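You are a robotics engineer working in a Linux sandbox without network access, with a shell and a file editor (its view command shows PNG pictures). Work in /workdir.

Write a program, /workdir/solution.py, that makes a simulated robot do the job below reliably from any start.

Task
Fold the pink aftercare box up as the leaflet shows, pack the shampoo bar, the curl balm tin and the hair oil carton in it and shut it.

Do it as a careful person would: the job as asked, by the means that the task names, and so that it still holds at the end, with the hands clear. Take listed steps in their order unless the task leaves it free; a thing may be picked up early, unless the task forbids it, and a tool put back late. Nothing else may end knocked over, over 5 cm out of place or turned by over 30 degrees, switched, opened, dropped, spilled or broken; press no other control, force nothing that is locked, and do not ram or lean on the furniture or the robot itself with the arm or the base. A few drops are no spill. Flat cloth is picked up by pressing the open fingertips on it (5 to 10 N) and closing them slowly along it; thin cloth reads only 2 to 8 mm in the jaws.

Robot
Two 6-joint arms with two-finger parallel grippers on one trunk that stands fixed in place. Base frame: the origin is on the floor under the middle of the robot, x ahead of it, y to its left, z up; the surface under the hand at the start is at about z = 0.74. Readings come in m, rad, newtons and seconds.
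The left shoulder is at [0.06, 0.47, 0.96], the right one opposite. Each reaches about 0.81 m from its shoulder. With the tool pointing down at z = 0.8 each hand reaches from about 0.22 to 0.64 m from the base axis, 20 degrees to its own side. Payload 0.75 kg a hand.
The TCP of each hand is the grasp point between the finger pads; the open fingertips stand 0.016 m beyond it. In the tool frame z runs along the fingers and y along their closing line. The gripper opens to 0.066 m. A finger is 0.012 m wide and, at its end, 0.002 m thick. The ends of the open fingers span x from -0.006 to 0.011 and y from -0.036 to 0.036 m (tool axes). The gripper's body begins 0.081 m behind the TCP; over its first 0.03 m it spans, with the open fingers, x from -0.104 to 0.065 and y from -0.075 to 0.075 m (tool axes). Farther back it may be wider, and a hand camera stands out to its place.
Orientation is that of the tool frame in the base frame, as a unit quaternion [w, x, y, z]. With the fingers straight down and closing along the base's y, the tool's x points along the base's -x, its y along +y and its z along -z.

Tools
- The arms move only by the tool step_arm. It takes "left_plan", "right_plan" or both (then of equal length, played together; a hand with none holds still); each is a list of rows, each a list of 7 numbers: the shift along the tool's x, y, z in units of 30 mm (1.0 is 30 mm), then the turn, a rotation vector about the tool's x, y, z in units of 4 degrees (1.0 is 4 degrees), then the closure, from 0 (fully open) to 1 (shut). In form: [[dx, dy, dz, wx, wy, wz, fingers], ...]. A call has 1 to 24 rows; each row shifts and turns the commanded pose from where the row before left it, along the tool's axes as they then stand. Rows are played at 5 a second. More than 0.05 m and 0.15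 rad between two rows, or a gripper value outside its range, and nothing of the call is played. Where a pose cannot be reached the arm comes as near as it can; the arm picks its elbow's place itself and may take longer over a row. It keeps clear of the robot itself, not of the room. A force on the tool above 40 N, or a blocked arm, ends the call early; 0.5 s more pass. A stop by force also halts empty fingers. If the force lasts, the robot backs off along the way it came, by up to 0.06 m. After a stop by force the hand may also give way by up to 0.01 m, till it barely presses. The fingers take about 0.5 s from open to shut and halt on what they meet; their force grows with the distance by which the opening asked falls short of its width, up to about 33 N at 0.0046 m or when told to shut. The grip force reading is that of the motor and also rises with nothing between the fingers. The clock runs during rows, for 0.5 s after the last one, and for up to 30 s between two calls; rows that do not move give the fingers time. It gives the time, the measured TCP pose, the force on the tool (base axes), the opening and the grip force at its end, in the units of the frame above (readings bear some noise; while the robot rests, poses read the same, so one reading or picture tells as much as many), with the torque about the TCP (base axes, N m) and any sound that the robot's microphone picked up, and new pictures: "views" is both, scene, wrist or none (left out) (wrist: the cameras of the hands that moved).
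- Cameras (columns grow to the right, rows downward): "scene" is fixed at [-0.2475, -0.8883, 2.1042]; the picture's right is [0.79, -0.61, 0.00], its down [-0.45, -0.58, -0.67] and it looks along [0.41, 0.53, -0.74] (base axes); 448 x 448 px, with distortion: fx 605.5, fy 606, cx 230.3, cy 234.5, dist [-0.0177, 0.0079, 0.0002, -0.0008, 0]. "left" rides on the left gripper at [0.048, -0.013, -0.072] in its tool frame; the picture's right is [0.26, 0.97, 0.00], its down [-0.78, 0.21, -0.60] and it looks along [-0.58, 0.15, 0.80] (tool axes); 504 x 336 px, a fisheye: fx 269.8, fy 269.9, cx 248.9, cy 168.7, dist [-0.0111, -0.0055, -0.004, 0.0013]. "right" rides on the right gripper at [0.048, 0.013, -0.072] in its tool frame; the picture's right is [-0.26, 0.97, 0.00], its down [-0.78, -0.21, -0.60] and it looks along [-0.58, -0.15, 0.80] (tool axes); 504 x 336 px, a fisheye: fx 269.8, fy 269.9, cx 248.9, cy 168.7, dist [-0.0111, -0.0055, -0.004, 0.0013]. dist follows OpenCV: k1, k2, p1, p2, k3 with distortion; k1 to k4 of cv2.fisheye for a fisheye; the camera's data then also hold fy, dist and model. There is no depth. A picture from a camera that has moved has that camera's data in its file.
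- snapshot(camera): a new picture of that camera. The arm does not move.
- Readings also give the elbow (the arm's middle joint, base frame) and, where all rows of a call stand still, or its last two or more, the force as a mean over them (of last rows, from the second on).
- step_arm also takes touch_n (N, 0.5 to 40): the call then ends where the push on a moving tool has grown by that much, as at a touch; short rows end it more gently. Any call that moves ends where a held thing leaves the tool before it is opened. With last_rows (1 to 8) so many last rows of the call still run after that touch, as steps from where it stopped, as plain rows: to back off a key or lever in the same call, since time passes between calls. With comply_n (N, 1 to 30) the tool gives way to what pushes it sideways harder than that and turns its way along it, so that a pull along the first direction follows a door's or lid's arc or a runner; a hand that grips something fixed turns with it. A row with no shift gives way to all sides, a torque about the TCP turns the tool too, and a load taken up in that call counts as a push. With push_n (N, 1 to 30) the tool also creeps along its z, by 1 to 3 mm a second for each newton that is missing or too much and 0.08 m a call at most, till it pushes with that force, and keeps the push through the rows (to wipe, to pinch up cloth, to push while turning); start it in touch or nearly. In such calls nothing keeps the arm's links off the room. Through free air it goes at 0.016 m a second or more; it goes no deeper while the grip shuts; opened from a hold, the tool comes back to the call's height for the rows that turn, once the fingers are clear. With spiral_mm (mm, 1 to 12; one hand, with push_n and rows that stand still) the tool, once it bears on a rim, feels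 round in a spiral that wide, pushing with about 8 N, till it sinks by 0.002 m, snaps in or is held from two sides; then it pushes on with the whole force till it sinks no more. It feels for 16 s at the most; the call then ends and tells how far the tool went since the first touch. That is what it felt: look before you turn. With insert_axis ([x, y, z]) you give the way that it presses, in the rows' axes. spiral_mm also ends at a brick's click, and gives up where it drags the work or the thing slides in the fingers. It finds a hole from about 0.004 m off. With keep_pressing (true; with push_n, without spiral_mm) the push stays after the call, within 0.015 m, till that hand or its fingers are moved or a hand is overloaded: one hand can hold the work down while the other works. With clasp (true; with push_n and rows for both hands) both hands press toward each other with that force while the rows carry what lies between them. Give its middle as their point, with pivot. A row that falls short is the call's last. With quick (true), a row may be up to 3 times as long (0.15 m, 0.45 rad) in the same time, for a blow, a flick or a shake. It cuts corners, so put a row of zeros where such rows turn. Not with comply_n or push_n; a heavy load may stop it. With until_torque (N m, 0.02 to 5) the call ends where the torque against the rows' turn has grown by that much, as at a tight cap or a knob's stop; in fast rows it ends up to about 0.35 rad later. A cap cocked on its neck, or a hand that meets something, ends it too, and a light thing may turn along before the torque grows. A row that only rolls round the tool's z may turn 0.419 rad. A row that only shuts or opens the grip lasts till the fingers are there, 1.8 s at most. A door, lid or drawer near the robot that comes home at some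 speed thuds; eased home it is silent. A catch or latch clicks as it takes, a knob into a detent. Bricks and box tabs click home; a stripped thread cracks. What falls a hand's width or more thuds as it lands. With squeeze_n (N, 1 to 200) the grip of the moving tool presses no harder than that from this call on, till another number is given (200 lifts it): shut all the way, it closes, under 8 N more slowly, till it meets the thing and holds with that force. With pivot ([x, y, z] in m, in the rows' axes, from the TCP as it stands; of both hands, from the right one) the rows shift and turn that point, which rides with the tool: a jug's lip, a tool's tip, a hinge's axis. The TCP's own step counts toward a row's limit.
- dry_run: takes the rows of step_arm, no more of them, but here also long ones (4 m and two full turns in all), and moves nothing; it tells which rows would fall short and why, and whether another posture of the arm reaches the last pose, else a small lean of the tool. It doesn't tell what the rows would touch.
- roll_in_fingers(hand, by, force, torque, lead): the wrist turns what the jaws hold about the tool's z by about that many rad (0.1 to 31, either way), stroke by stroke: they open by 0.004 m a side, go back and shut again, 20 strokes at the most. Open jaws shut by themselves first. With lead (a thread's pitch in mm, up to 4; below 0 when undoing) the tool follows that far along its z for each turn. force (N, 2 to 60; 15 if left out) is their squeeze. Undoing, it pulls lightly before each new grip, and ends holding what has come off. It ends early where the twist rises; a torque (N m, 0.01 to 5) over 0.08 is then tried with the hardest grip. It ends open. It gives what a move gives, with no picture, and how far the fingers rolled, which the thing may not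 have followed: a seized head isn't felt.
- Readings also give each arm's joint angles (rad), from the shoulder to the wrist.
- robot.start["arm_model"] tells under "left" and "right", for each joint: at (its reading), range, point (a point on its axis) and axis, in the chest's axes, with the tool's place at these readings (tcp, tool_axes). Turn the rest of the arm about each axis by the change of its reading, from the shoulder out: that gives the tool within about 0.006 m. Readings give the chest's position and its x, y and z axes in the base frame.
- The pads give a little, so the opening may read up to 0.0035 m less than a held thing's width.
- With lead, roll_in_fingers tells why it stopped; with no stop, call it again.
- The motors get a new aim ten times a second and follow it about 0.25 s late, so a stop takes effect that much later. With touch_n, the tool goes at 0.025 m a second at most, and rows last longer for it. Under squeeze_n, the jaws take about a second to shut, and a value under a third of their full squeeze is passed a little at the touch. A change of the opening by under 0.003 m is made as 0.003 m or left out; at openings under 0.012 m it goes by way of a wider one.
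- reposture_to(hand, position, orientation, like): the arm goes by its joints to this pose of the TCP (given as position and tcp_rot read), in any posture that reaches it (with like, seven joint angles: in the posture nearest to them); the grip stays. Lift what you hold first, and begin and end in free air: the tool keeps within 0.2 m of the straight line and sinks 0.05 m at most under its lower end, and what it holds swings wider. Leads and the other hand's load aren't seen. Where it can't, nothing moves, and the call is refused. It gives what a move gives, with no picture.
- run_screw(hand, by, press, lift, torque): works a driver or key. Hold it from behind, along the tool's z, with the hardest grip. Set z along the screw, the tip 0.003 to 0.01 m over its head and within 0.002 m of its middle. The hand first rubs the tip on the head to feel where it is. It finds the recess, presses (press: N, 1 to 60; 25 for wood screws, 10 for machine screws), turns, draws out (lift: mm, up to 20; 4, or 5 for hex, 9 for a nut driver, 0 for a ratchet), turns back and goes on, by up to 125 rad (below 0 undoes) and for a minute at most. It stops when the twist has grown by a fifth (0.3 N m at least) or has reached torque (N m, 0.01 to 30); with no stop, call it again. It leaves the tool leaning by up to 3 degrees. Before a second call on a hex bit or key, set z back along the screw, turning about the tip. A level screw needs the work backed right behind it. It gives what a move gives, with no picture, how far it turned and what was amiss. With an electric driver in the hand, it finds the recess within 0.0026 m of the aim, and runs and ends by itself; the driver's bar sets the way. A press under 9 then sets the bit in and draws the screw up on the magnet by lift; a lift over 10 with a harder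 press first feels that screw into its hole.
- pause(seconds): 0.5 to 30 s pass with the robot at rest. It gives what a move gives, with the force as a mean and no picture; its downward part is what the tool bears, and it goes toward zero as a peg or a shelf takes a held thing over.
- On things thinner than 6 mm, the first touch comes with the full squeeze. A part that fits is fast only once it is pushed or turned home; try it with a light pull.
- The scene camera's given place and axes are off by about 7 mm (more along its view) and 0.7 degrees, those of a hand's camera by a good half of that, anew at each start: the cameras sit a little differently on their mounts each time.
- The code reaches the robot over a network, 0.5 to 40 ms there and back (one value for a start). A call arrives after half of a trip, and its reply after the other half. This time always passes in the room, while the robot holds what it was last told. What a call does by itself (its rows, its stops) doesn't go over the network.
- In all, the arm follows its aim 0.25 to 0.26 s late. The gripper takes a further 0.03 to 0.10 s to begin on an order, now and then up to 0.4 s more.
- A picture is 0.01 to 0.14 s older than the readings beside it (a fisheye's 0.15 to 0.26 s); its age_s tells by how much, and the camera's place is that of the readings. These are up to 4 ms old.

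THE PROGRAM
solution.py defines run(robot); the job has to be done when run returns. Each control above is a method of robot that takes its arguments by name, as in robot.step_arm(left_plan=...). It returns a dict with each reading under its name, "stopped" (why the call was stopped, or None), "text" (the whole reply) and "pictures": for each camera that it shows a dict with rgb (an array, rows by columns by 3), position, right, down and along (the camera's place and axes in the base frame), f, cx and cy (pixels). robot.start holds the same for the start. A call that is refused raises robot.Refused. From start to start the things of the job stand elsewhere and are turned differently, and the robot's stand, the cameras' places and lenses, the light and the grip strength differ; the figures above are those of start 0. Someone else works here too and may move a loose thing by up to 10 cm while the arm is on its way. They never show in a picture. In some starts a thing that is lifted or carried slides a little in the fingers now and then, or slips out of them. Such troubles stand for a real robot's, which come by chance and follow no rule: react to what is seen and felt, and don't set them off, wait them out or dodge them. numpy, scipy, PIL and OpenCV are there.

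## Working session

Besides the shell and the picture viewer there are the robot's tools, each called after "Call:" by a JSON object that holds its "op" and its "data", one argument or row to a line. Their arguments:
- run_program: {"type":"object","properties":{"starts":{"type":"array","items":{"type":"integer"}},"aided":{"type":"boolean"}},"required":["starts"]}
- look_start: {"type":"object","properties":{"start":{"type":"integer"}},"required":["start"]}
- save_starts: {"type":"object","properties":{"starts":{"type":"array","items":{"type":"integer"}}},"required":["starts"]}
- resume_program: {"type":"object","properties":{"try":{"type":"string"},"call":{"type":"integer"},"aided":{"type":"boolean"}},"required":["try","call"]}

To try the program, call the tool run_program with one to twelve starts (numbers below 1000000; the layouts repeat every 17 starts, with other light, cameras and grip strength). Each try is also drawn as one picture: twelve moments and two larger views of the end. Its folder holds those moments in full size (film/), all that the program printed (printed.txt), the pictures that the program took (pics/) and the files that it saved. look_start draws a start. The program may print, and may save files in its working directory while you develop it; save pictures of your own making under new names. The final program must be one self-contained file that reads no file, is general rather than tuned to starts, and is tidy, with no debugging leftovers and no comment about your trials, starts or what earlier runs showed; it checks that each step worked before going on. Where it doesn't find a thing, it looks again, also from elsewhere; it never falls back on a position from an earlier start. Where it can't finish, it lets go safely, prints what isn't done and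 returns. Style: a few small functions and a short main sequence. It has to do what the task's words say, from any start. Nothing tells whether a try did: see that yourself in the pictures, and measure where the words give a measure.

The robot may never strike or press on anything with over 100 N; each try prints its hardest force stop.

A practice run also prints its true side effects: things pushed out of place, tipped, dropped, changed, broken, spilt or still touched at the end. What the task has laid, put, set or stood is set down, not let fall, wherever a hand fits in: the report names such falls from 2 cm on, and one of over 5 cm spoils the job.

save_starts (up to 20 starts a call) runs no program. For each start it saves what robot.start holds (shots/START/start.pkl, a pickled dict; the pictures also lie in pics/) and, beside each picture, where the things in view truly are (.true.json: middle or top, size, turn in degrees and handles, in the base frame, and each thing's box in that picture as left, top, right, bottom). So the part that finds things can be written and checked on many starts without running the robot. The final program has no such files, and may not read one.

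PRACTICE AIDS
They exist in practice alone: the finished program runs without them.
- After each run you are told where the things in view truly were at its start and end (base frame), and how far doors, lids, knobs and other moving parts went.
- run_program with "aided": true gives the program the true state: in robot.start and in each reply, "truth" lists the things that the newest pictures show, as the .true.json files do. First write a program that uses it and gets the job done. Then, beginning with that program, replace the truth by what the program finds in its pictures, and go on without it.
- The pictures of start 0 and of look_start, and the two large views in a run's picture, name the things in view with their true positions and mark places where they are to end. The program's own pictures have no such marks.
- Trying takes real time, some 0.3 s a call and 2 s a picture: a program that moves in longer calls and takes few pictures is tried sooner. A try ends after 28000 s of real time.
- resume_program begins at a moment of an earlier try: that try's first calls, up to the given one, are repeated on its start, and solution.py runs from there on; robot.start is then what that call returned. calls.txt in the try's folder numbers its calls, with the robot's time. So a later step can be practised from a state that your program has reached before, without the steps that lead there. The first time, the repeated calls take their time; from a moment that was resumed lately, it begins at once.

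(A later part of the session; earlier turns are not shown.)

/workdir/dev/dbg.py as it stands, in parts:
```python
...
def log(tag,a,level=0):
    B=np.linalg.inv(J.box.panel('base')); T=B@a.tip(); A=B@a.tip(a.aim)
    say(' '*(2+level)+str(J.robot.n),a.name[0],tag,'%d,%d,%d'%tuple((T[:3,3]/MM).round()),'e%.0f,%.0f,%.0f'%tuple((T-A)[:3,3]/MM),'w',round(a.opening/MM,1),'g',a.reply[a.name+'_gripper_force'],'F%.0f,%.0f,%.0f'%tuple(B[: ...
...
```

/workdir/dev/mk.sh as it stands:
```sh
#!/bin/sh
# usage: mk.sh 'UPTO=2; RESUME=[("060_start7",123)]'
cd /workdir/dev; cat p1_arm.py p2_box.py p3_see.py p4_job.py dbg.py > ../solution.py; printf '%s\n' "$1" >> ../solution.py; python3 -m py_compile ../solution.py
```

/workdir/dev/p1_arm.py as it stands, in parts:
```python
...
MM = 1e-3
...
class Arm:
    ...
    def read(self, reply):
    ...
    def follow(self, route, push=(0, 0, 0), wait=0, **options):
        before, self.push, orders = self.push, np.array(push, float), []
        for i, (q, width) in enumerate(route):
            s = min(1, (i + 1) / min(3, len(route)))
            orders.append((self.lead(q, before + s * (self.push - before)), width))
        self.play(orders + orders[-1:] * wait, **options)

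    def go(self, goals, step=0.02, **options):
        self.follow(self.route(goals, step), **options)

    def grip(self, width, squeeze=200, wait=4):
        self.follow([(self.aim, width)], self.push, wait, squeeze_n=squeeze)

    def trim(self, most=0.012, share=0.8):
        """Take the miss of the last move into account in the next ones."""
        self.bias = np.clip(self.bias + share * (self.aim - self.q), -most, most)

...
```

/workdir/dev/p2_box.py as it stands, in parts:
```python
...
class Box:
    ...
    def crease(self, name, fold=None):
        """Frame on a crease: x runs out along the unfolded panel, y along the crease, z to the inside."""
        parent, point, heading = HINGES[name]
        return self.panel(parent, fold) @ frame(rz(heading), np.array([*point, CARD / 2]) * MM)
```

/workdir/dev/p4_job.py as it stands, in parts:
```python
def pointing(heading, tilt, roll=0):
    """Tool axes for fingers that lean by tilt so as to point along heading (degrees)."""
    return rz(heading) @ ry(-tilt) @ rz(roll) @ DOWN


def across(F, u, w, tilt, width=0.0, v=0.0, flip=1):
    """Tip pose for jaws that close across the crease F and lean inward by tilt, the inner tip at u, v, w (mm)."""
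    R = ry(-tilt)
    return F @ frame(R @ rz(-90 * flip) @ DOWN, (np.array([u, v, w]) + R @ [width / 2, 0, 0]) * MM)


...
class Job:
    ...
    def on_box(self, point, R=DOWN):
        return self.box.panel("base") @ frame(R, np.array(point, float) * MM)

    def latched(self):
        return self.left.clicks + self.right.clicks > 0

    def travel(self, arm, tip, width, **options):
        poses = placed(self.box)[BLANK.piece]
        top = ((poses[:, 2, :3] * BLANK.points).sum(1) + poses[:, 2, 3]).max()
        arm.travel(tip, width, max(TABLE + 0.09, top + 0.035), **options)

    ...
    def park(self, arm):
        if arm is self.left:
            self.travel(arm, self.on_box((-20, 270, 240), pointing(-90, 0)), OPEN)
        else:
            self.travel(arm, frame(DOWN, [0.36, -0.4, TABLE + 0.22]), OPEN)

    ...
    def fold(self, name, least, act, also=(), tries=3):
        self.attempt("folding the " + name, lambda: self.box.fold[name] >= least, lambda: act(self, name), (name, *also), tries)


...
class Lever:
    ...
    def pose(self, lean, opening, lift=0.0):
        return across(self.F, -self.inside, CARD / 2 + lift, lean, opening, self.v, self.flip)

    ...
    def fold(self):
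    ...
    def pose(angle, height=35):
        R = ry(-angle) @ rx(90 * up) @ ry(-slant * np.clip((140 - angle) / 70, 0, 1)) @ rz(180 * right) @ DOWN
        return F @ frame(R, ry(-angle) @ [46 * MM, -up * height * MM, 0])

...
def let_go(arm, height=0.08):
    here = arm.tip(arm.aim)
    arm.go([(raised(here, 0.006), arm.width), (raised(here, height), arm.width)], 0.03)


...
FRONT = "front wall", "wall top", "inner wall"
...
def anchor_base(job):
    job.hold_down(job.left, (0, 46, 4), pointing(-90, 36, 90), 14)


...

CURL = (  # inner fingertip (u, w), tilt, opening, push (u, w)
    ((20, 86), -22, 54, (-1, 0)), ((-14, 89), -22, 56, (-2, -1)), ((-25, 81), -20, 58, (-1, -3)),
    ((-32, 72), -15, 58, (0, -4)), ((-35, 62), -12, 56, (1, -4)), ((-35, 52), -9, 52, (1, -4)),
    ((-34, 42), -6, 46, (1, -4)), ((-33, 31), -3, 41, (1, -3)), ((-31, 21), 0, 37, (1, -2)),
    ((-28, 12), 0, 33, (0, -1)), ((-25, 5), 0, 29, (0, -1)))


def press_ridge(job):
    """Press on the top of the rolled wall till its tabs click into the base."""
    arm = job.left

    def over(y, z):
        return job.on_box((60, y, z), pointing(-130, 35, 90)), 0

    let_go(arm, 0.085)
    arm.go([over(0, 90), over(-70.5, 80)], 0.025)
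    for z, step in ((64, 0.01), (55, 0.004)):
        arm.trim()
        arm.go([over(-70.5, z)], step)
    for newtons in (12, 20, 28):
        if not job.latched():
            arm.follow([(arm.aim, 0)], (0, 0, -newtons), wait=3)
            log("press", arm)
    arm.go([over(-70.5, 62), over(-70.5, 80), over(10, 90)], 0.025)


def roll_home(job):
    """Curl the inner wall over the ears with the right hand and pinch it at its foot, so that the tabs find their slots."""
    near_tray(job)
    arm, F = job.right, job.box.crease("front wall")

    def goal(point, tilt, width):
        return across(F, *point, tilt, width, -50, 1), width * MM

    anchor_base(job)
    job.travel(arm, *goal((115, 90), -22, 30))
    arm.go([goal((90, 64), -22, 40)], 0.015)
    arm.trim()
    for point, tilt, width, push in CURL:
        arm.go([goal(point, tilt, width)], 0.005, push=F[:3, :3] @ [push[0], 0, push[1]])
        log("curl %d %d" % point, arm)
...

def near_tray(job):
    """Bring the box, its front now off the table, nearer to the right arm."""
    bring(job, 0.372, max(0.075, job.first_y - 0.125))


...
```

```bash
cd /workdir/runs && for s in 4 8 3 1; do echo == $s; grep -n -A32 -m1 'curl 20 86' 066_start$s/log.txt | cut -d- -f2- | cut -c1-170; done
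```

```text
== 4
48,-119,78 e2,2,1 w 52.5 g 0.1 F-3,-5,1 (370 74 0 y-1 t0) fw:69 wt:17
  458 r curl -14 89 -50,-89,77 e-0,-1,-3 w 55.2 g 0.0 F-3,-6,1 (370 74 0 y-1 t0) fw:88 wt:19
  459 r curl -25 81 -50,-79,72 e0,-0,-1 w 58.5 g 0.0 F-3,-7,4 (370 74 0 y-1 t0) rfe:92 lfe:95 fw:91 wt:29 iw:13
  460 r curl -32 72 -50,-73,65 e0,-0,-1 w 58.5 g 0.6 F-2,-5,6 (370 74 0 y-1 t0) lsi:79 rfe:99 lfe:97 wt:35 iw:24
  461 r curl -35 62 -50,-68,58 e0,1,0 w 55.8 g 0.8 F-3,-3,5 (370 74 0 y-1 t0) lsi:81 rfe:95 wt:46 iw:30
  462 r curl -35 52 -50,-67,49 e0,1,-0 w 52.2 g 0.9 F-3,-4,5 (370 74 0 y-1 t0) lsi:85 lfe:95 fw:88 wt:65
  463 r curl -34 42 -50,-66,39 e0,-1,-3 w 45.9 g 0.7 F-3,-5,4 (370 74 0 y-1 t0) rsi:88 lsi:88 rfe:89 lfe:89 fw:86 wt:83 iw:34
  464 r curl -33 31 -50,-65,31 e0,-1,-0 w 39.9 g 0.7 F-3,-6,6 (370 73 0 y-1 t0) rsi:90 lsi:90 wt:97
  465 r curl -31 21 -49,-64,24 e1,0,1 w 37.2 g 0.9 F-2,-5,4 (370 73 0 y-1 t0) fw:88 iw:43
  466 r curl -28 12 -49,-60,19 e1,5,5 w 34.5 g 0.0 F0,-0,6 (370 73 0 y-1 t0) iw:46
467 STOP stopped in row 2 (right hand): the held thing left the tool; the commanded pose is now the measured one
  468 r curl -25 5 -48,-63,12 e2,3,6 w 27.9 g 2.6 F1,1,3 (370 74 0 y-1 t0) iw:57
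  469 r pinch -47,-67,12 e3,6,5 w 15.3 g 22.5 F1,1,2 (371 75 0 y-1 t0) rsi:88 lsi:88 wt:75 iw:95
  471 r eased -47,-67,12 e3,6,5 w 15.6 g 8.1 F2,3,1 (371 75 0 y-1 t0)
  476 l press 65,-70,55 e5,0,0 w 0.0 g 25.5 F-0,0,10 (371 75 0 y-1 t0) iw:97
  477 l press 65,-70,55 e5,0,0 w 0.0 g 26.2 F0,-1,16 (371 75 0 y-1 t0)
  478 l press 65,-70,55 e5,0,-0 w 0.0 g 25.5 F8,-7,26 (371 75 0 y-1 t0)
  480 r off -47,-48,92 e3,4,10 w 65.7 g 0.0 F1,2,-4 (371 98 1 y-1 t0) rsi:84 lsi:82 lfe:88 fw:51 wt:55 iw:56
486 LOOK t828 q0.49 (376 65 -1) err 4 -30 0.0 rsi:88[84] lsi:78[82] rbe:22[90] lbe:3[90] fw:91[51] wt:80[55] iw:100[56] rlw:4[0] llw:78[0] lf:98[0] peak 28
490 LOOK t836 q0.65 (377 64 -1) err 5 -32 0.0 rsi:88[84] lsi:77[82] rfe:84[88] rbe:-3[90] lfe:84[88] lbe:9[90] fw:93[51] wt:30[55] iw:106[56] bw:33[-0] rlw:98[0] llw:78[0
  492 l glance 0.03 of 33 err 5 -32 0.0
  496 l holds 2,45,4 e2,-1,0 w 0.0 g 26.0 F-3,4,16 (373 97 0 y-2 t0) rsi:85 rbe:88
  500 r curl 20 86 -51,-121,79 e-1,1,2 w 52.5 g 0.0 F-2,-5,2 (373 97 0 y-2 t0)
  501 r curl -14 89 -55,-88,80 e-5,0,0 w 55.5 g 0.1 F-3,-5,1 (374 97 0 y-2 t0)
  502 r curl -25 81 -55,-81,69 e-5,-2,-3 w 58.5 g 0.1 F-2,-4,2 (374 97 0 y-2 t0)
  503 r curl -32 72 -53,-79,60 e-3,-6,-6 w 58.5 g 0.2 F-2,-5,1 (374 97 0 y-2 t0)
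  504 r curl -35 62 -51,-77,51 e-1,-8,-6 w 55.5 g 0.0 F-3,-5,2 (374 97 0 y-2 t0)
  505 r curl -35 52 -51,-71,50 e-1,-3,1 w 52.2 g 0.1 F-4,-6,6 (374 97 0 y-2 t0) lfe:96 fw:56 wt:57
  506 r curl -34 42 -51,-66,49 e-1,-0,8 w 45.6 g 0.0 F-5,-9,15 (374 97 0 y-2 t0) rsi:90 lsi:90 lfe:98 wt:63
  507 r curl -33 31 -50,-62,50 e-0,2,18 w 41.4 g 0.1 F-8,-14,23 (374 97 0 y-2 t0) rfe:104 lfe:112 fw:59
  508 r curl -31 21 -51,-58,51 e-1,6,28 w 36.9 g 0.0 F-11,-19,30 (374 97 0 y-2 t0) rfe:115 lfe:123 fw:61
  509 r curl -28 12 -50,-52,50 e-0,13,37 w 31.8 g 0.0 F-8,-14,35 (374 97 0 y-2 t0) rsi:92 lsi:92 rfe:125 lfe:129 fw:64 wt:64 iw:54
510 STOP stopped in row 2 (right hand): the force on the tool passed its limit at 48 N (the readings are from after the
== 8
49,-122,78 e1,-0,1 w 54.5 g 0.0 F-3,-5,1 (378 73 0 y-1 t0) fw:67 wt:15
  460 r curl -14 89 -52,-90,78 e-2,-2,-2 w 54.3 g 0.0 F-3,-6,0 (378 73 0 y-1 t0) fw:87
  461 r curl -25 81 -52,-80,71 e-2,-1,-2 w 57.5 g 0.1 F-4,-5,3 (378 73 0 y-1 t0) rfe:92 lfe:93 fw:91 wt:24 iw:18
  462 r curl -32 72 -52,-74,64 e-2,-1,-2 w 57.5 g 0.4 F-3,-5,6 (378 73 0 y-1 t0) rfe:96 lfe:95 wt:35 iw:26
  463 r curl -35 62 -52,-69,57 e-2,-0,-0 w 55.1 g 1.3 F-3,-4,5 (378 73 0 y-1 t0) lfe:97 wt:47 iw:28
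  464 r curl -35 52 -52,-67,49 e-2,-0,-0 w 52.7 g 1.3 F-2,-4,6 (379 73 0 y-1 t0) lsi:85 fw:89 wt:63 iw:31
  465 r curl -34 42 -52,-67,39 e-2,-1,-2 w 46.4 g 1.1 F-3,-4,4 (379 73 0 y-1 t0) rsi:88 lsi:88 rfe:91 lfe:91 wt:81 iw:35
  466 r curl -33 31 -51,-65,31 e-1,-1,-1 w 42.7 g 0.1 F-5,-4,4 (379 73 0 y-1 t0) rsi:90 lsi:90 wt:96 iw:32
  467 r curl -31 21 -51,-63,24 e-1,1,1 w 37.3 g 0.9 F-2,-5,5 (379 73 0 y-1 t0) wt:97 iw:42
  468 r curl -28 12 -51,-62,17 e-1,3,3 w 31.6 g 0.8 F-3,-5,5 (379 73 0 y-1 t0) iw:50
  469 r curl -25 5 -50,-63,10 e0,3,4 w 28.6 g 2.7 F-1,-2,7 (379 73 0 y-1 t0) iw:57
  470 r pinch -50,-66,9 e0,7,3 w 20.3 g 22.5 F2,5,8 (379 74 0 y-1 t0) wt:86 iw:79
  472 r eased -50,-66,9 e0,7,3 w 20.3 g 8.4 F0,0,3 (379 74 0 y-1 t0) iw:81
  477 l press 60,-71,53 e-0,-1,-2 w 0.0 g 17.4 F-6,6,18 (379 74 1 y-1 t0) wt:84
  478 l press 60,-71,53 e-0,-0,-2 w 0.0 g 17.7 F-8,5,24 (379 74 1 y-1 t0)
  479 l press 60,-71,52 e-0,-0,-3 w 0.0 g 17.5 F-6,3,31 (379 74 1 y-1 t0)
  481 r off -51,-51,79 e-1,0,-2 w 65.9 g 0.1 F1,2,-3 (378 94 1 y-2 t0) rsi:83 lsi:84 rfe:88 lfe:88 fw:51 wt:55 iw:48
488 LOOK t834 q0.50 (373 62 -2) err 3 -30 -0.2 rsi:88[83] lsi:79[84] rbe:22[90] lbe:9[91] fw:90[51] wt:80[55] iw:0[48] llw:78[0] peak 32
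492 LOOK t842 q0.61 (372 67 -2) err 2 -26 -0.1 rsi:86[83] lsi:80[84] rfe:77[88] rbe:16[90] lfe:80[88] lbe:8[91] fw:89[51] wt:59[55] iw:0[48] bw:7[-0] rlw:92[0] llw:78[0] 
  494 l glance 0.36 of 42 err 2 -26 -0.1
  497 l holds 1,46,3 e1,-0,-1 w 0.0 g 19.2 F3,-2,14 (380 93 0 y-2 t0)
  501 r curl 20 86 -51,-119,80 e-1,3,2 w 54.8 g 0.1 F-3,-4,2 (380 93 0 y-2 t0)
  502 r curl -14 89 -54,-87,80 e-4,2,-0 w 54.8 g 0.0 F-3,-4,-0 (380 93 0 y-2 t0)
  503 r curl -25 81 -54,-81,69 e-4,-2,-4 w 57.8 g 0.1 F-3,-5,0 (380 93 0 y-2 t0)
  504 r curl -32 72 -52,-76,60 e-2,-3,-6 w 57.8 g 0.1 F-5,-5,1 (380 93 0 y-2 t0)
  505 r curl -35 62 -51,-73,52 e-1,-5,-6 w 54.8 g 0.1 F-4,-5,1 (380 93 0 y-2 t0) fw:49 wt:61 iw:52
  506 r curl -35 52 -51,-66,52 e-1,1,3 w 52.1 g 1.0 F-4,-5,9 (380 93 0 y-2 t0) rfe:97 lfe:96 fw:56
  507 r curl -34 42 -51,-59,52 e-1,6,11 w 47.8 g 1.2 F-3,-4,15 (380 93 0 y-2 t0) rfe:104 lfe:102 fw:61
  508 r curl -33 31 -51,-52,52 e-1,12,21 w 41.3 g 1.1 F-5,-5,19 (380 93 0 y-2 t0) rsi:85 lsi:85 rfe:109 lfe:106 fw:65
  509 r curl -31 21 -51,-48,52 e-1,16,30 w 38.3 g 0.4 F-6,-8,24 (380 93 0 y-2 t0) rfe:113 lfe:110 fw:68 wt:60
  510 r curl -28 12 -50,-47,52 e-0,18,39 w 37.0 g 10.2 F-9,-12,32 (380 93 0 y-2 t0) wt:62
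511 STOP stopped in row 2 (right hand): the force on the tool passed its limit at 47 N (the readings are from after the
511 PRINT rolling the front wall in - stopped in row 2 (right hand): the force on the tool passed its limit at 47 N (the readings are from after the stop); the commanded 
== 3
50,-120,78 e0,1,1 w 53.2 g 0.1 F-3,-5,-1 (359 58 0 y-2 t0) fw:67
  591 r curl -14 89 -53,-87,79 e-3,1,-1 w 56.0 g 0.0 F-3,-6,1 (359 58 0 y-2 t0) rfe:89 fw:87 wt:20
  592 r curl -25 81 -53,-79,70 e-3,-0,-2 w 59.2 g 0.1 F-3,-5,3 (359 58 0 y-2 t0) rfe:91 fw:90 wt:29 iw:18
  593 r curl -32 72 -52,-74,65 e-2,-1,-1 w 59.2 g 0.3 F-4,-6,4 (359 58 0 y-2 t0) wt:38 iw:24
  594 r curl -35 62 -52,-69,57 e-2,-0,-0 w 56.4 g 0.9 F-2,-5,4 (359 58 0 y-2 t0) rfe:95 lfe:92 wt:51 iw:26
  595 r curl -35 52 -52,-69,49 e-2,-1,-0 w 51.2 g 0.5 F-3,-5,4 (359 58 0 y-2 t0) rfe:92 lfe:89 fw:86 wt:71
  596 r curl -34 42 -52,-67,39 e-2,-2,-2 w 46.0 g 0.4 F-3,-6,4 (359 58 0 y-2 t0) rsi:89 lsi:89 rfe:89 wt:88
  597 r curl -33 31 -52,-64,32 e-2,0,1 w 41.2 g 0.5 F-3,-6,5 (359 58 0 y-2 t0) fw:88 wt:97 iw:29
  598 r curl -31 21 -51,-62,25 e-1,2,2 w 38.4 g 1.0 F-4,-5,5 (359 58 0 y-2 t0) iw:38
  599 r curl -28 12 -51,-61,19 e-1,4,6 w 34.0 g 3.3 F-1,-3,8 (359 58 0 y-2 t0) iw:45
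600 STOP stopped in row 2 (right hand): the held thing left the tool; the commanded pose is now the measured one
  601 r curl -25 5 -49,-64,13 e1,2,7 w 28.0 g 4.6 F-2,-4,5 (359 58 0 y-2 t0) iw:56
  602 r pinch -48,-64,13 e2,9,7 w 21.2 g 20.2 F3,7,2 (360 61 0 y-2 t0) wt:91 iw:71
  604 r eased -49,-65,13 e1,8,7 w 21.2 g 7.9 F4,8,2 (360 60 0 y-2 t0)
  609 l press 67,-71,53 e7,-0,-2 w 0.0 g 19.5 F-3,2,5 (360 60 0 y-2 t0) iw:73
  610 l press 67,-71,53 e7,-0,-2 w 0.0 g 19.3 F7,-8,13 (360 60 0 y-2 t0)
  611 l press 67,-71,53 e7,-0,-2 w 0.0 g 19.9 F5,-7,20 (359 59 0 y-2 t0)
  613 r off -50,-46,90 e-0,6,8 w 66.0 g 0.0 F0,-0,-3 (359 85 1 y-3 t0) rsi:84 rfe:87 fw:51 wt:55 iw:42
619 LOOK t1021 q0.48 (376 71 -0) err 14 -21 2.3 rsi:88[84] lsi:83[87] rfe:90[87] rbe:23[90] lbe:10[91] fw:88[51] wt:80[55] iw:4[42] llw:78[0] lf:46[0] peak 22
623 LOOK t1029 q0.64 (372 74 -1) err 10 -18 2.0 rsi:83 lsi:87 rfe:77[87] rbe:38[90] lfe:92[89] lbe:0[91] fw:88[51] wt:82[55] iw:118[42] rlw:96[0] llw:78[0] lf:24[0] peak 
  625 l glance 0.37 of 42 err 10 -18 2.0
  628 l holds 2,45,4 e2,-1,-0 w 0.0 g 20.0 F1,-1,16 (360 84 0 y-3 t0)
  632 r curl 20 86 -53,-120,77 e-3,2,-0 w 54.8 g 0.2 F-3,-4,0 (360 84 0 y-3 t0)
  633 r curl -14 89 -54,-88,77 e-4,1,-3 w 54.8 g 0.0 F-4,-5,0 (360 84 0 y-3 t0)
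  634 r curl -25 81 -56,-81,66 e-6,-2,-7 w 57.6 g 0.1 F-3,-5,2 (360 84 0 y-3 t0)
  635 r curl -32 72 -53,-77,58 e-3,-4,-8 w 57.6 g 0.0 F-4,-5,2 (360 84 0 y-3 t0) wt:59
  636 r curl -35 62 -53,-73,52 e-3,-4,-6 w 54.8 g 0.5 F-3,-6,4 (360 84 0 y-3 t0) rfe:89 wt:66 iw:48
  637 r curl -35 52 -53,-66,51 e-3,2,2 w 52.4 g 1.0 F-3,-4,10 (360 84 0 y-3 t0) rfe:98 fw:57
  638 r curl -34 42 -52,-59,52 e-2,6,11 w 46.4 g 1.4 F-3,-5,14 (360 84 0 y-3 t0) rfe:103 fw:61
  639 r curl -33 31 -52,-53,52 e-2,11,20 w 40.8 g 0.8 F-4,-6,21 (360 84 0 y-3 t0) rsi:87 rfe:108 lfe:94 fw:65
  640 r curl -31 21 -52,-49,52 e-2,15,29 w 38.4 g 1.7 F-6,-9,28 (360 84 0 y-3 t0) rfe:113 lfe:98 fw:68 wt:64
641 STOP stopped in row 2 (right hand): the force on the tool passed its limit at 45 N (the readings are from after the
641 PRINT rolling the front wall in - stopped in row 2 (right hand): the force on the tool passed its limit at 45 N (the readings are from after the stop); the commanded 
== 1
48,-121,79 e2,1,1 w 52.2 g 0.1 F-3,-5,0 (372 80 0 y0 t0) fw:66
  467 r curl -14 89 -50,-90,79 e-0,-1,-1 w 55.1 g 0.1 F-2,-5,0 (372 80 0 y0 t0) fw:87 wt:13 iw:15
  468 r curl -25 81 -50,-80,71 e-0,-1,-1 w 58.1 g 0.2 F-3,-5,4 (372 80 0 y0 t0) rfe:91 lfe:92 fw:91 wt:20 iw:22
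  469 r curl -32 72 -50,-74,66 e-0,-1,-0 w 58.5 g 0.1 F-2,-6,6 (372 80 0 y0 t0) wt:27 iw:30
  470 r curl -35 62 -50,-70,57 e-0,-1,-0 w 55.9 g 0.7 F-2,-3,5 (372 80 0 y0 t0) lfe:94 fw:89 wt:45 iw:33
  471 r curl -35 52 -50,-68,49 e-0,-1,-1 w 52.9 g 1.3 F-3,-4,6 (372 80 0 y0 t0) lsi:84 lfe:92 fw:87 wt:61 iw:36
  472 r curl -34 42 -50,-67,40 e-0,-1,-1 w 46.2 g 0.9 F-2,-4,4 (372 80 0 y0 t0) rsi:87 lsi:87 rfe:89 lfe:89 wt:76 iw:39
  473 r curl -33 31 -50,-66,30 e-0,-2,-1 w 42.5 g 0.4 F-3,-6,5 (372 80 0 y0 t0) rsi:90 lsi:90 wt:93 iw:37
  474 r curl -31 21 -50,-63,24 e-0,1,1 w 37.0 g 1.0 F-3,-4,4 (372 80 0 y0 t0) fw:88 wt:97 iw:44
  475 r curl -28 12 -51,-63,17 e-1,2,3 w 32.9 g 0.4 F-3,-4,5 (372 80 0 y0 t0) iw:52
  476 r curl -25 5 -51,-63,11 e-1,3,4 w 27.0 g 0.8 F-2,-3,6 (372 80 0 y0 t0) iw:59
  477 r pinch -50,-70,10 e0,3,3 w 8.1 g 32.5 F0,1,10 (373 81 0 y0 t0) fw:90 wt:72 iw:108
  479 r eased -50,-70,10 e0,3,3 w 8.9 g 12.4 F1,2,3 (373 81 0 y0 t0) wt:76 iw:105
  484 l press 60,-71,54 e0,-0,-1 w 0.0 g 25.4 F-3,1,15 (372 82 1 y0 t0)
485 KEY heard click, click
  485 l press 60,-70,54 e0,0,-1 w 0.0 g 24.8 F4,-4,25 (372 82 1 y0 t0) wt:82 iw:99
  487 r off -50,-51,79 e0,0,-2 w 65.9 g 0.1 F1,2,-3 (369 83 1 y1 t0)
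494 LOOK t864 q0.95 (368 79 1) err -1 -2 -0.5 fw:89 peak 26
494 STAGE fold_lid t864 real 863
  498 r glance 0.68 of 35 err -1 -2 -0.5
  502 r holds -31,-75,20 e-1,-1,-3 w 8.5 g 21.4 F-1,-2,8 (369 80 0 y1 t0)
  505 l glance 0.26 of 123 err -1 2 -0.5
  509 l under 3,274,24 e3,8,-1 w 65.9 g 0.2 F0,9,6 (370 79 9 y1 t6)
  512 l raised 0,10,231 e0,0,0 w 65.9 g 0.2 F-3,4,0 (369 80 2 y1 t1) li:13 lf:2
518 LOOK t905 q0.81 (368 76 1) err -1 -1 -0.3 wt:79[82] bw:35 li:0 rlw:0 llw:0 lf:0 peak 11
  520 l glance 0.64 of 192 err -1 -1 -1.3
  523 l pinched 109,207,90 e-1,0,-2 w 2.2 g 20.1 F-1,0,1 (369 80 0 y2 t0) li:0
  525 l turned 49,200,104 e1,3,-2 w 2.6 g 21.2 F-0,-0,2 (368 81 1 y2 t0) li:-2 rlw:146 lf:-16
531 LOOK t938 q0.66 (368 77 1) err -2 -1 -1.2 wt:79[82] bw:35 li:0 rlw:78 lf:0[-3] peak 8
  533 l glance 0.40 of 199 err -2 -1 -1.2
  536 l pinched -111,206,90 e-1,-0,-2 w 2.2 g 20.3 F-1,1,1 (369 80 0 y2 t0) li:0 lf:-3
  538 l turned -50,198,104 e-2,1,-1 w 2.2 g 21.3 F-6,2,3 (369 81 0 y2 t0) li:-1 rlw:79 llw:147 lf:-15
544 LOOK t970 q0.71 (368 77 1) err -3 -1 -0.3 wt:78[82] bw:34 li:0 llw:81 lf:0[-4] peak 8
```

```bash
cd /workdir/dev && cp p4_job.py bak/p4_066.py && cp p3_see.py bak/p3_066.py && python3 - <<'E'
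s=open('p4_job.py').read()
a=s.index('CURL = ('); b=s.index('def near_tray')
new='''CURL = (  # inner fingertip (u, w), tilt, opening, push (u, w)
    ((20, 86), -22, 54, (-1, 0)), ((-14, 89), -22, 56, (-2, -1)), ((-25, 81), -20, 58, (-1, -3)),
    ((-32, 72), -15, 58, (0, -4)), ((-35, 62), -12, 56, (1, -4)), ((-35, 52), -9, 52, (1, -4)),
    ((-34, 42), -6, 46, (1, -4)), ((-33, 31), -3, 41, (1, -3)), ((-31, 21), 0, 37, (1, -2)),
    ((-28, 12), 2, 33, (0, -1)), ((-26, 6), 3, 30, (0, 0)))


def on_roll(job, point, tilt, width):
    return across(job.box.crease("front wall"), *point, tilt, width, -50, 1), width * MM


def rub_roll(job, tilts, **options):
    """Rock the jaws that pinch the roll: leaning out they draw the inner wall up, leaning in they push it down."""
    job.right.go([(on_roll(job, (-8.4, 8), tilt, 10)[0], 0) for tilt in tilts], 0.012, **options)
    log("rub %s" % (tilts,), job.right)


def press_ridge(job):
    """Press on the top of the rolled wall till its tabs click into the base."""
    arm = job.left

    def over(y, z):
        return job.on_box((60, y, z), pointing(-130, 35, 90)), 0

    arm.go([over(0, 90), over(-70.5, 80)], 0.025)
    for z, step in ((64, 0.01), (55, 0.004)):
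        arm.trim()
        arm.go([over(-70.5, z)], step)
    for newtons in (14, 22, 30):
        if not job.latched():
            arm.follow([(arm.aim, 0)], (0, 0, -newtons), wait=3)
            log("press", arm)
        if not job.latched():
            rub_roll(job, (-4, 4))
    arm.go([over(-70.5, 62), over(-70.5, 80), over(10, 90)], 0.025)


def roll_home(job):
    """Curl the inner wall over the ears with the right hand and pinch it at its foot, so that the tabs find their slots."""
    near_tray(job)
    arm, F = job.right, job.box.crease("front wall")
    anchor_base(job)
    job.travel(arm, *on_roll(job, (115, 90), -22, 30))
    arm.go([on_roll(job, (90, 64), -22, 40)], 0.015)
    arm.trim()
    for *pose, push in CURL:
        arm.go([on_roll(job, *pose)], 0.005, push=F[:3, :3] @ [push[0], 0, push[1]])
        log("curl %d %d" % pose[0], arm)
    let_go(job.left, 0.085)
    for _ in range(3):
        rub_roll(job, (3,), wait=6, squeeze_n=200)
        for _ in range(4):
            if arm.opening > 10.5 * MM:
                rub_roll(job, (-13,))
                rub_roll(job, (-3 if arm.opening < 12 * MM else 3,))
        arm.grip(0.014, wait=1)
        arm.grip(0, 7, wait=6)
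        log("eased", arm)
        press_ridge(job)
        if job.latched():
            break
    arm.go([on_roll(job, (-20, 8), 0, 28), on_roll(job, (-58, 20), 0, 66), on_roll(job, (-58, 80), 0, 66)], 0.01, squeeze_n=200)
    log("off", arm)
    job.box.fold.update(zip(FRONT, (90, 80, 100) if job.latched() else (51, 55, 50)))
    job.box.fold.update({"right side": 89, "left side": 89, "right front ear": 90, "left front ear": 90})
    job.park(arm)


'''
s=s[:a]+new+s[b:]
open('p4_job.py','w').write(s)
E
./mk.sh 'UPTO=3; RESUME=[("066_start8",449)]'; cat fake.py | head -60; grep -n 'LOOK' ../runs/066_start8/log.txt | sed -n 14,22p | cut -c1-150
```

```text
# kinematic stand-in for the robot: checks that a program runs and stays in reach.  usage: fake.py [start] [json of folds/pose]
import sys,pickle,os,json,numpy as np,runpy,glob,copy
from scipy.spatial.transform import Rotation
sys.path.insert(0,'/workdir/dev'); import clear
os.environ['FAKE']='1'; D='/tmp/fake'+sys.argv[1]; os.makedirs(D,exist_ok=True); os.chdir(D)
G=runpy.run_path('/workdir/solution.py')
class Robot:
    class Refused(Exception): pass
    def __init__(s,seed,box=None,fold={}):
        s.start=pickle.load(open(f'/workdir/shots/{seed}/start.pkl','rb'))
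        s.arms={h:G['Arm'](s,h) for h in('left','right')}; s.w={h:.066 for h in s.arms}; s.t=0; s.n=0; s.worst={}
        s.cmd={h:a.chain(a.q)[0] for h,a in s.arms.items()}; s.q={h:a.q.copy() for h,a in s.arms.items()}
        T=list({t['name']:t for f in glob.glob(f'/workdir/shots/{seed}/pics/*.true.json') for t in json.load(open(f))['things']}.values())
        s.truth=[t for t in T if isinstance(t,dict)]
        s.leaf=[clear.skin([(x,y,z) for x in(-210,210) for y,z in((-96,0),(96,0),(38,265))],8)@G['rz'](t['yaw']).T+[t['centre'][0]*1000,t['centre'][1]*1000,740] for t in s.truth if abs(t.get('size',[0])[0]-.42)<.01]; s.leaf=[clear.skin([(x,y,z) for y in(-30,450) for x,z in((560,740),(750,740),(695,1005))],8)]
        if box:
            for t in s.truth:
                if t['name']=='pink aftercare box': t['centre'][:2]=box[:2]; t['yaw']=box[2]
        s.truth=[t for t in s.truth if t['name'][19:] not in fold]+[dict(name='pink aftercare box '+k,now=v) for k,v in fold.items()]
        s.start['truth']=s.truth
    def ik(s,h,T,q):
        a=s.arms[h]; q,m=a.solve(G['frame'](T[:3,:3],G['apply'](T,G['TIP'])),q)
        if m>.006: print('call',s.n,h,'falls short by',round(m,3))
        return q
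    def held(s,h):
        for f,_ in __import__('traceback').walk_stack(None):
            if f.f_code.co_name=='put_in': return G['GOODS'][f.f_locals['name']][0][1]/1000
        return 0
    def true(s,h):
        a=getattr(G['run'].__globals__['J'],h,None)
        return s.q[h] if a is None else s.q[h]-(a.told-a.aim)
    def check(s):
        J=G['run'].__globals__['J']
        if J is None or os.environ.get('FAST'): return
        H={h:clear.hand(getattr(J,h),s.true(h),s.w[h]) for h in s.q}
        d=clear.near(H['left'],H['right']) if np.linalg.norm(H['left']['rail'][0]-H['right']['rail'][0])<450 else (999,)
        if d[0]<s.worst.get('hands',(35,))[0]: s.worst['hands']=d
        for h in s.moved:
            body={k:v for k,v in H[h].items() if k[0]!='f'}
            if min(v[:,2].min() for v in body.values())<940:
                d=clear.near(body,clear.panels(J.box))
                if d[0]<s.worst.get(h,(12,))[0]: s.worst[h]=d
            if s.leaf and max(v[:,0].max() for v in H[h].values())>480:
                d=clear.near(H[h],{'leaf':s.leaf[0]})
                if d[0]<s.worst.get(h+' leaf',(25,))[0]: s.worst[h+' leaf']=d
            x=min(v[v[:,2]<950,0].min(initial=999) for k,v in H[h].items() if k!='fore')
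            if x<s.worst.get(h+' x',(175,))[0]: s.worst[h+' x']=(x,)
    def reply(s,views=None,cams=()):
        if s.worst: print('call',s.n+1,[f.name for f in __import__('traceback').extract_stack() if 'solution' in f.filename][2:-3],{k:(round(v[0]),*v[1:]) for k,v in s.worst.items()}); s.worst={}
        s.n+=1; r=dict(heard='click' if any(f.f_code.co_name=='press_ridge' for f,_ in __import__('traceback').walk_stack(None)) else None,stopped=None,text='',time_s=s.t,truth=s.truth,pictures={})
        for h,a in s.arms.items():
            T=a.chain(s.true(h))[0]; x,y,z,w=Rotation.from_matrix(T[:3,:3]).as_quat()
            r.update({h+'_position':T[:3,3].tolist(),h+'_tcp_rot':[w,x,y,z],h+'_ft_force':(-getattr(getattr(G['run'].__globals__['J'],h,None),'push',np.zeros(3))).tolist(),h+'_mean force':[0,0,0],h+'_wrist_torque':[0,0,0],h+'_width':s.w[h],h+'_gripper_force':0,h+'_joint angles':np.insert(s.true(h),2,0).tolist()})
        return r
    def step_arm(s,left_plan=None,right_plan=None,views=None,**o):
        bad=set(o)-{'touch_n','last_rows','comply_n','push_n','keep_pressing','squeeze_n','quick','pivot'}; assert not bad,bad
        if left_plan and right_plan: assert len(left_plan)==len(right_plan)
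        for h,plan in(('left',left_plan),('right',right_plan)):
            if plan is None: continue
            assert 1<=len(plan)<=24,len(plan); json.dumps(plan)
135:344 LOOK t584 q0.94 (386 170 1) err 1 0 0.4 rbe:90 peak 12
141:365 LOOK t624 q0.94 (388 168 -1) err -0 1 0.1 lfe:91 peak 11
145:378 LOOK t655 q0.93 (388 168 -1) err 0 1 0.2 lbe:91 peak 11
160:408 LOOK t707 q0.94 (390 175 -2) err -1 0 -0.3 wt:9[6] iw:5[8] peak 30
172:436 LOOK t748 q0.91 (389 176 -2) err -0 0 -0.3 fw:45 wt:17[13] iw:7[11] peak 20
175:449 LOOK t772 q0.92 (371 73 -1) err 0 0 0.0 wt:17[13] iw:7[11] peak 9
195:488 LOOK t834 q0.50 (373 62 -2) err 3 -30 -0.2 rsi:88[83] lsi:79[84] rbe:22[90] lbe:9[91] fw:90[51] wt:80[55] iw:0[48] llw:78[0] peak 32
196:492 LOOK t842 q0.61 (372 67 -2) err 2 -26 -0.1 rsi:86[83] lsi:80[84] rfe:77[88] rbe:16[90] lfe:80[88] lbe:8[91] fw:89[51] wt:59[55] iw:0[48] bw:7[
211:522 LOOK t896 q0.59 (375 69 -4) err -0 -26 -0.3 rfe:78[88] rbe:24[90] lfe:79[90] lbe:7[91] fw:90[50] wt:60[55] iw:21[47] bw:6[-0] rlw:92[0] llw:78
```

```bash
cd /workdir/dev && python3 - <<'E'
s=open('p4_job.py').read()
s=s.replace('''    let_go(job.left, 0.085)
    for _ in range(3):
        rub_roll''','''    for again in range(3):
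        if again:
            anchor_base(job)
        rub_roll''')
s=s.replace('''    arm.go([over(0, 90), over(-70.5, 80)], 0.025)
''','''    let_go(arm, 0.085)
    arm.go([over(0, 90), over(-70.5, 80)], 0.025)
''')
open('p4_job.py','w').write(s)
E
./mk.sh 'UPTO=3'; FAST=1 python3 fake.py 8 | tail -5;  ./mk.sh 'UPTO=3; RESUME=[("066_start8",449)]'
```

```text
ok 401 calls 707 s
```

Call:
{"op": "resume_program", "data": {
  "try": "066_start8",
  "call": 449,
  "aided": true
}}

```text
start 8: the program ran to its end; ended at 1098 s after 210 calls; force stops 1, the hardest at 40 N; side effects: none; picture: runs/067_start8/film.png
truly, at the start (base frame, m): pink aftercare box middle [0.477, 0.137, 0.741], turned 24.0 degrees; shampoo bar middle [0.512, -0.22, 0.754], turned 86.0 degrees; pink aftercare box inside top [0.476, 0.139, 0.743], turned 24.0 degrees; curl balm tin middle [0.435, -0.209, 0.754], turned 74.0 degrees; hair oil carton middle [0.362, -0.199, 0.754], turned 79.0 degrees; goods tray middle [0.438, -0.21, 0.745], turned 82.0 degrees; pink aftercare box left side middle [0.38, 0.093, 0.741], turned to -0.0 degrees (shut 90.0, open 0.0); pink aftercare box left back ear middle [0.339, 0.185, 0.741], turned to 0.0 degrees (shut 90.0, open 0.0); pink aftercare box left front ear middle [0.423, 0.0, 0.741], turned to -0.0 degrees (shut 90.0, open 0.0); pink aftercare box back wall middle [0.435, 0.229, 0.741], turned to -0.0 degrees (shut 90.0, open 0.0); pink aftercare box front wall middle [0.519, 0.045, 0.741], turned to -0.0 degrees (shut 90.0, open 0.0); pink aftercare box left lid wing middle [0.307, 0.28, 0.741], turned to 0.0 degrees (shut 90.0, open 0.0); pink aftercare box wall top middle [0.53, 0.02, 0.741], turned to -0.0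 degrees (shut 90.0, open 0.0); pink aftercare box inner wall middle [0.542, -0.005, 0.741], turned to 0.0 degrees (shut 90.0, open 0.0); pink aftercare box lid middle [0.395, 0.317, 0.741], turned to 0.0 degrees (shut 90.0, open 0.0); pink aftercare box right side middle [0.574, 0.181, 0.741], turned to -0.0 degrees (shut 90.0, open 0.0)
truly, at the end (base frame, m): pink aftercare box middle [0.381, 0.079, 0.742], turned -2.0 degrees; shampoo bar middle [0.512, -0.22, 0.754], turned 86.0 degrees; pink aftercare box inside top [0.381, 0.081, 0.743], turned -2.0 degrees; curl balm tin middle [0.435, -0.209, 0.754], turned 74.0 degrees; hair oil carton middle [0.362, -0.199, 0.754], turned 79.0 degrees; pink aftercare box lid flap middle [0.39, 0.368, 0.742], turned to 0.0 degrees (shut 90.0, open 0.0); pink aftercare box lid middle [0.387, 0.277, 0.741], turned to 0.0 degrees (shut 90.0, open 0.0); pink aftercare box left lid wing middle [0.292, 0.282, 0.742], turned to 0.3 degrees (shut 90.0, open 0.0); pink aftercare box right lid wing middle [0.483, 0.277, 0.742], turned to 0.3 degrees (shut 90.0, open 0.0); pink aftercare box left back ear middle [0.327, 0.154, 0.769], turned to 90.3 degrees (shut 90.0, open 0.0); pink aftercare box back wall middle [0.384, 0.181, 0.742], turned to -0.0 degrees (shut 90.0, open 0.0); pink aftercare box right back ear middle [0.45, 0.15, 0.775], turned to 90.1 degrees (shut 90.0, open 0.0); goods tray middle [0.438, -0.21, 0.745], turned 82.0 degrees; pink aftercare box left side middle [0.297, 0.082, 0.766], turned to 83.5 degrees (shut 90.0, open 0.0); pink aftercare box right side middle [0.473, 0.077, 0.764], turned to 66.2 degrees (shut 90.0, open 0.0); pink aftercare box inner wall middle [0.378, -0.043, 0.783], turned to 24.0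 degrees (shut 90.0, open 0.0)
truly, parts that move: pink aftercare box left side turns from 90 (shut) to 0 (open) degrees: -0 at the start, -0 to 145.9 on the way, 83.5 at the end; pink aftercare box left back ear turns from 90 (shut) to 0 (open) degrees: 0 at the start, -21.3 to 164.6 on the way, 90.3 at the end; pink aftercare box left front ear turns from 90 (shut) to 0 (open) degrees: -0 at the start, -21 to 162.9 on the way, 89.6 at the end; pink aftercare box back wall turns from 90 (shut) to 0 (open) degrees: -0 at the start, -1.1 to 1.1 on the way, -0 at the end; pink aftercare box front wall turns from 90 (shut) to 0 (open) degrees: -0 at the start, -3.8 to 92.6 on the way, 13.3 at the end; pink aftercare box left lid wing turns from 90 (shut) to 0 (open) degrees: 0 at the start, 0 to 0.3 on the way, 0.3 at the end; pink aftercare box wall top turns from 90 (shut) to 0 (open) degrees: -0 at the start, -0.1 to 128.9 on the way, 61.7 at the end; pink aftercare box inner wall turns from 90 (shut) to 0 (open) degrees: 0 at the start, -4.8 to 110.9 on the way, 24 at the end
rolling the front wall in - stopped in row 2 (right hand): the force on the tool passed its limit at 40 N (the readings are from after the stop); the commanded pose is now the measured one
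Not done: rolling the front wall in
```

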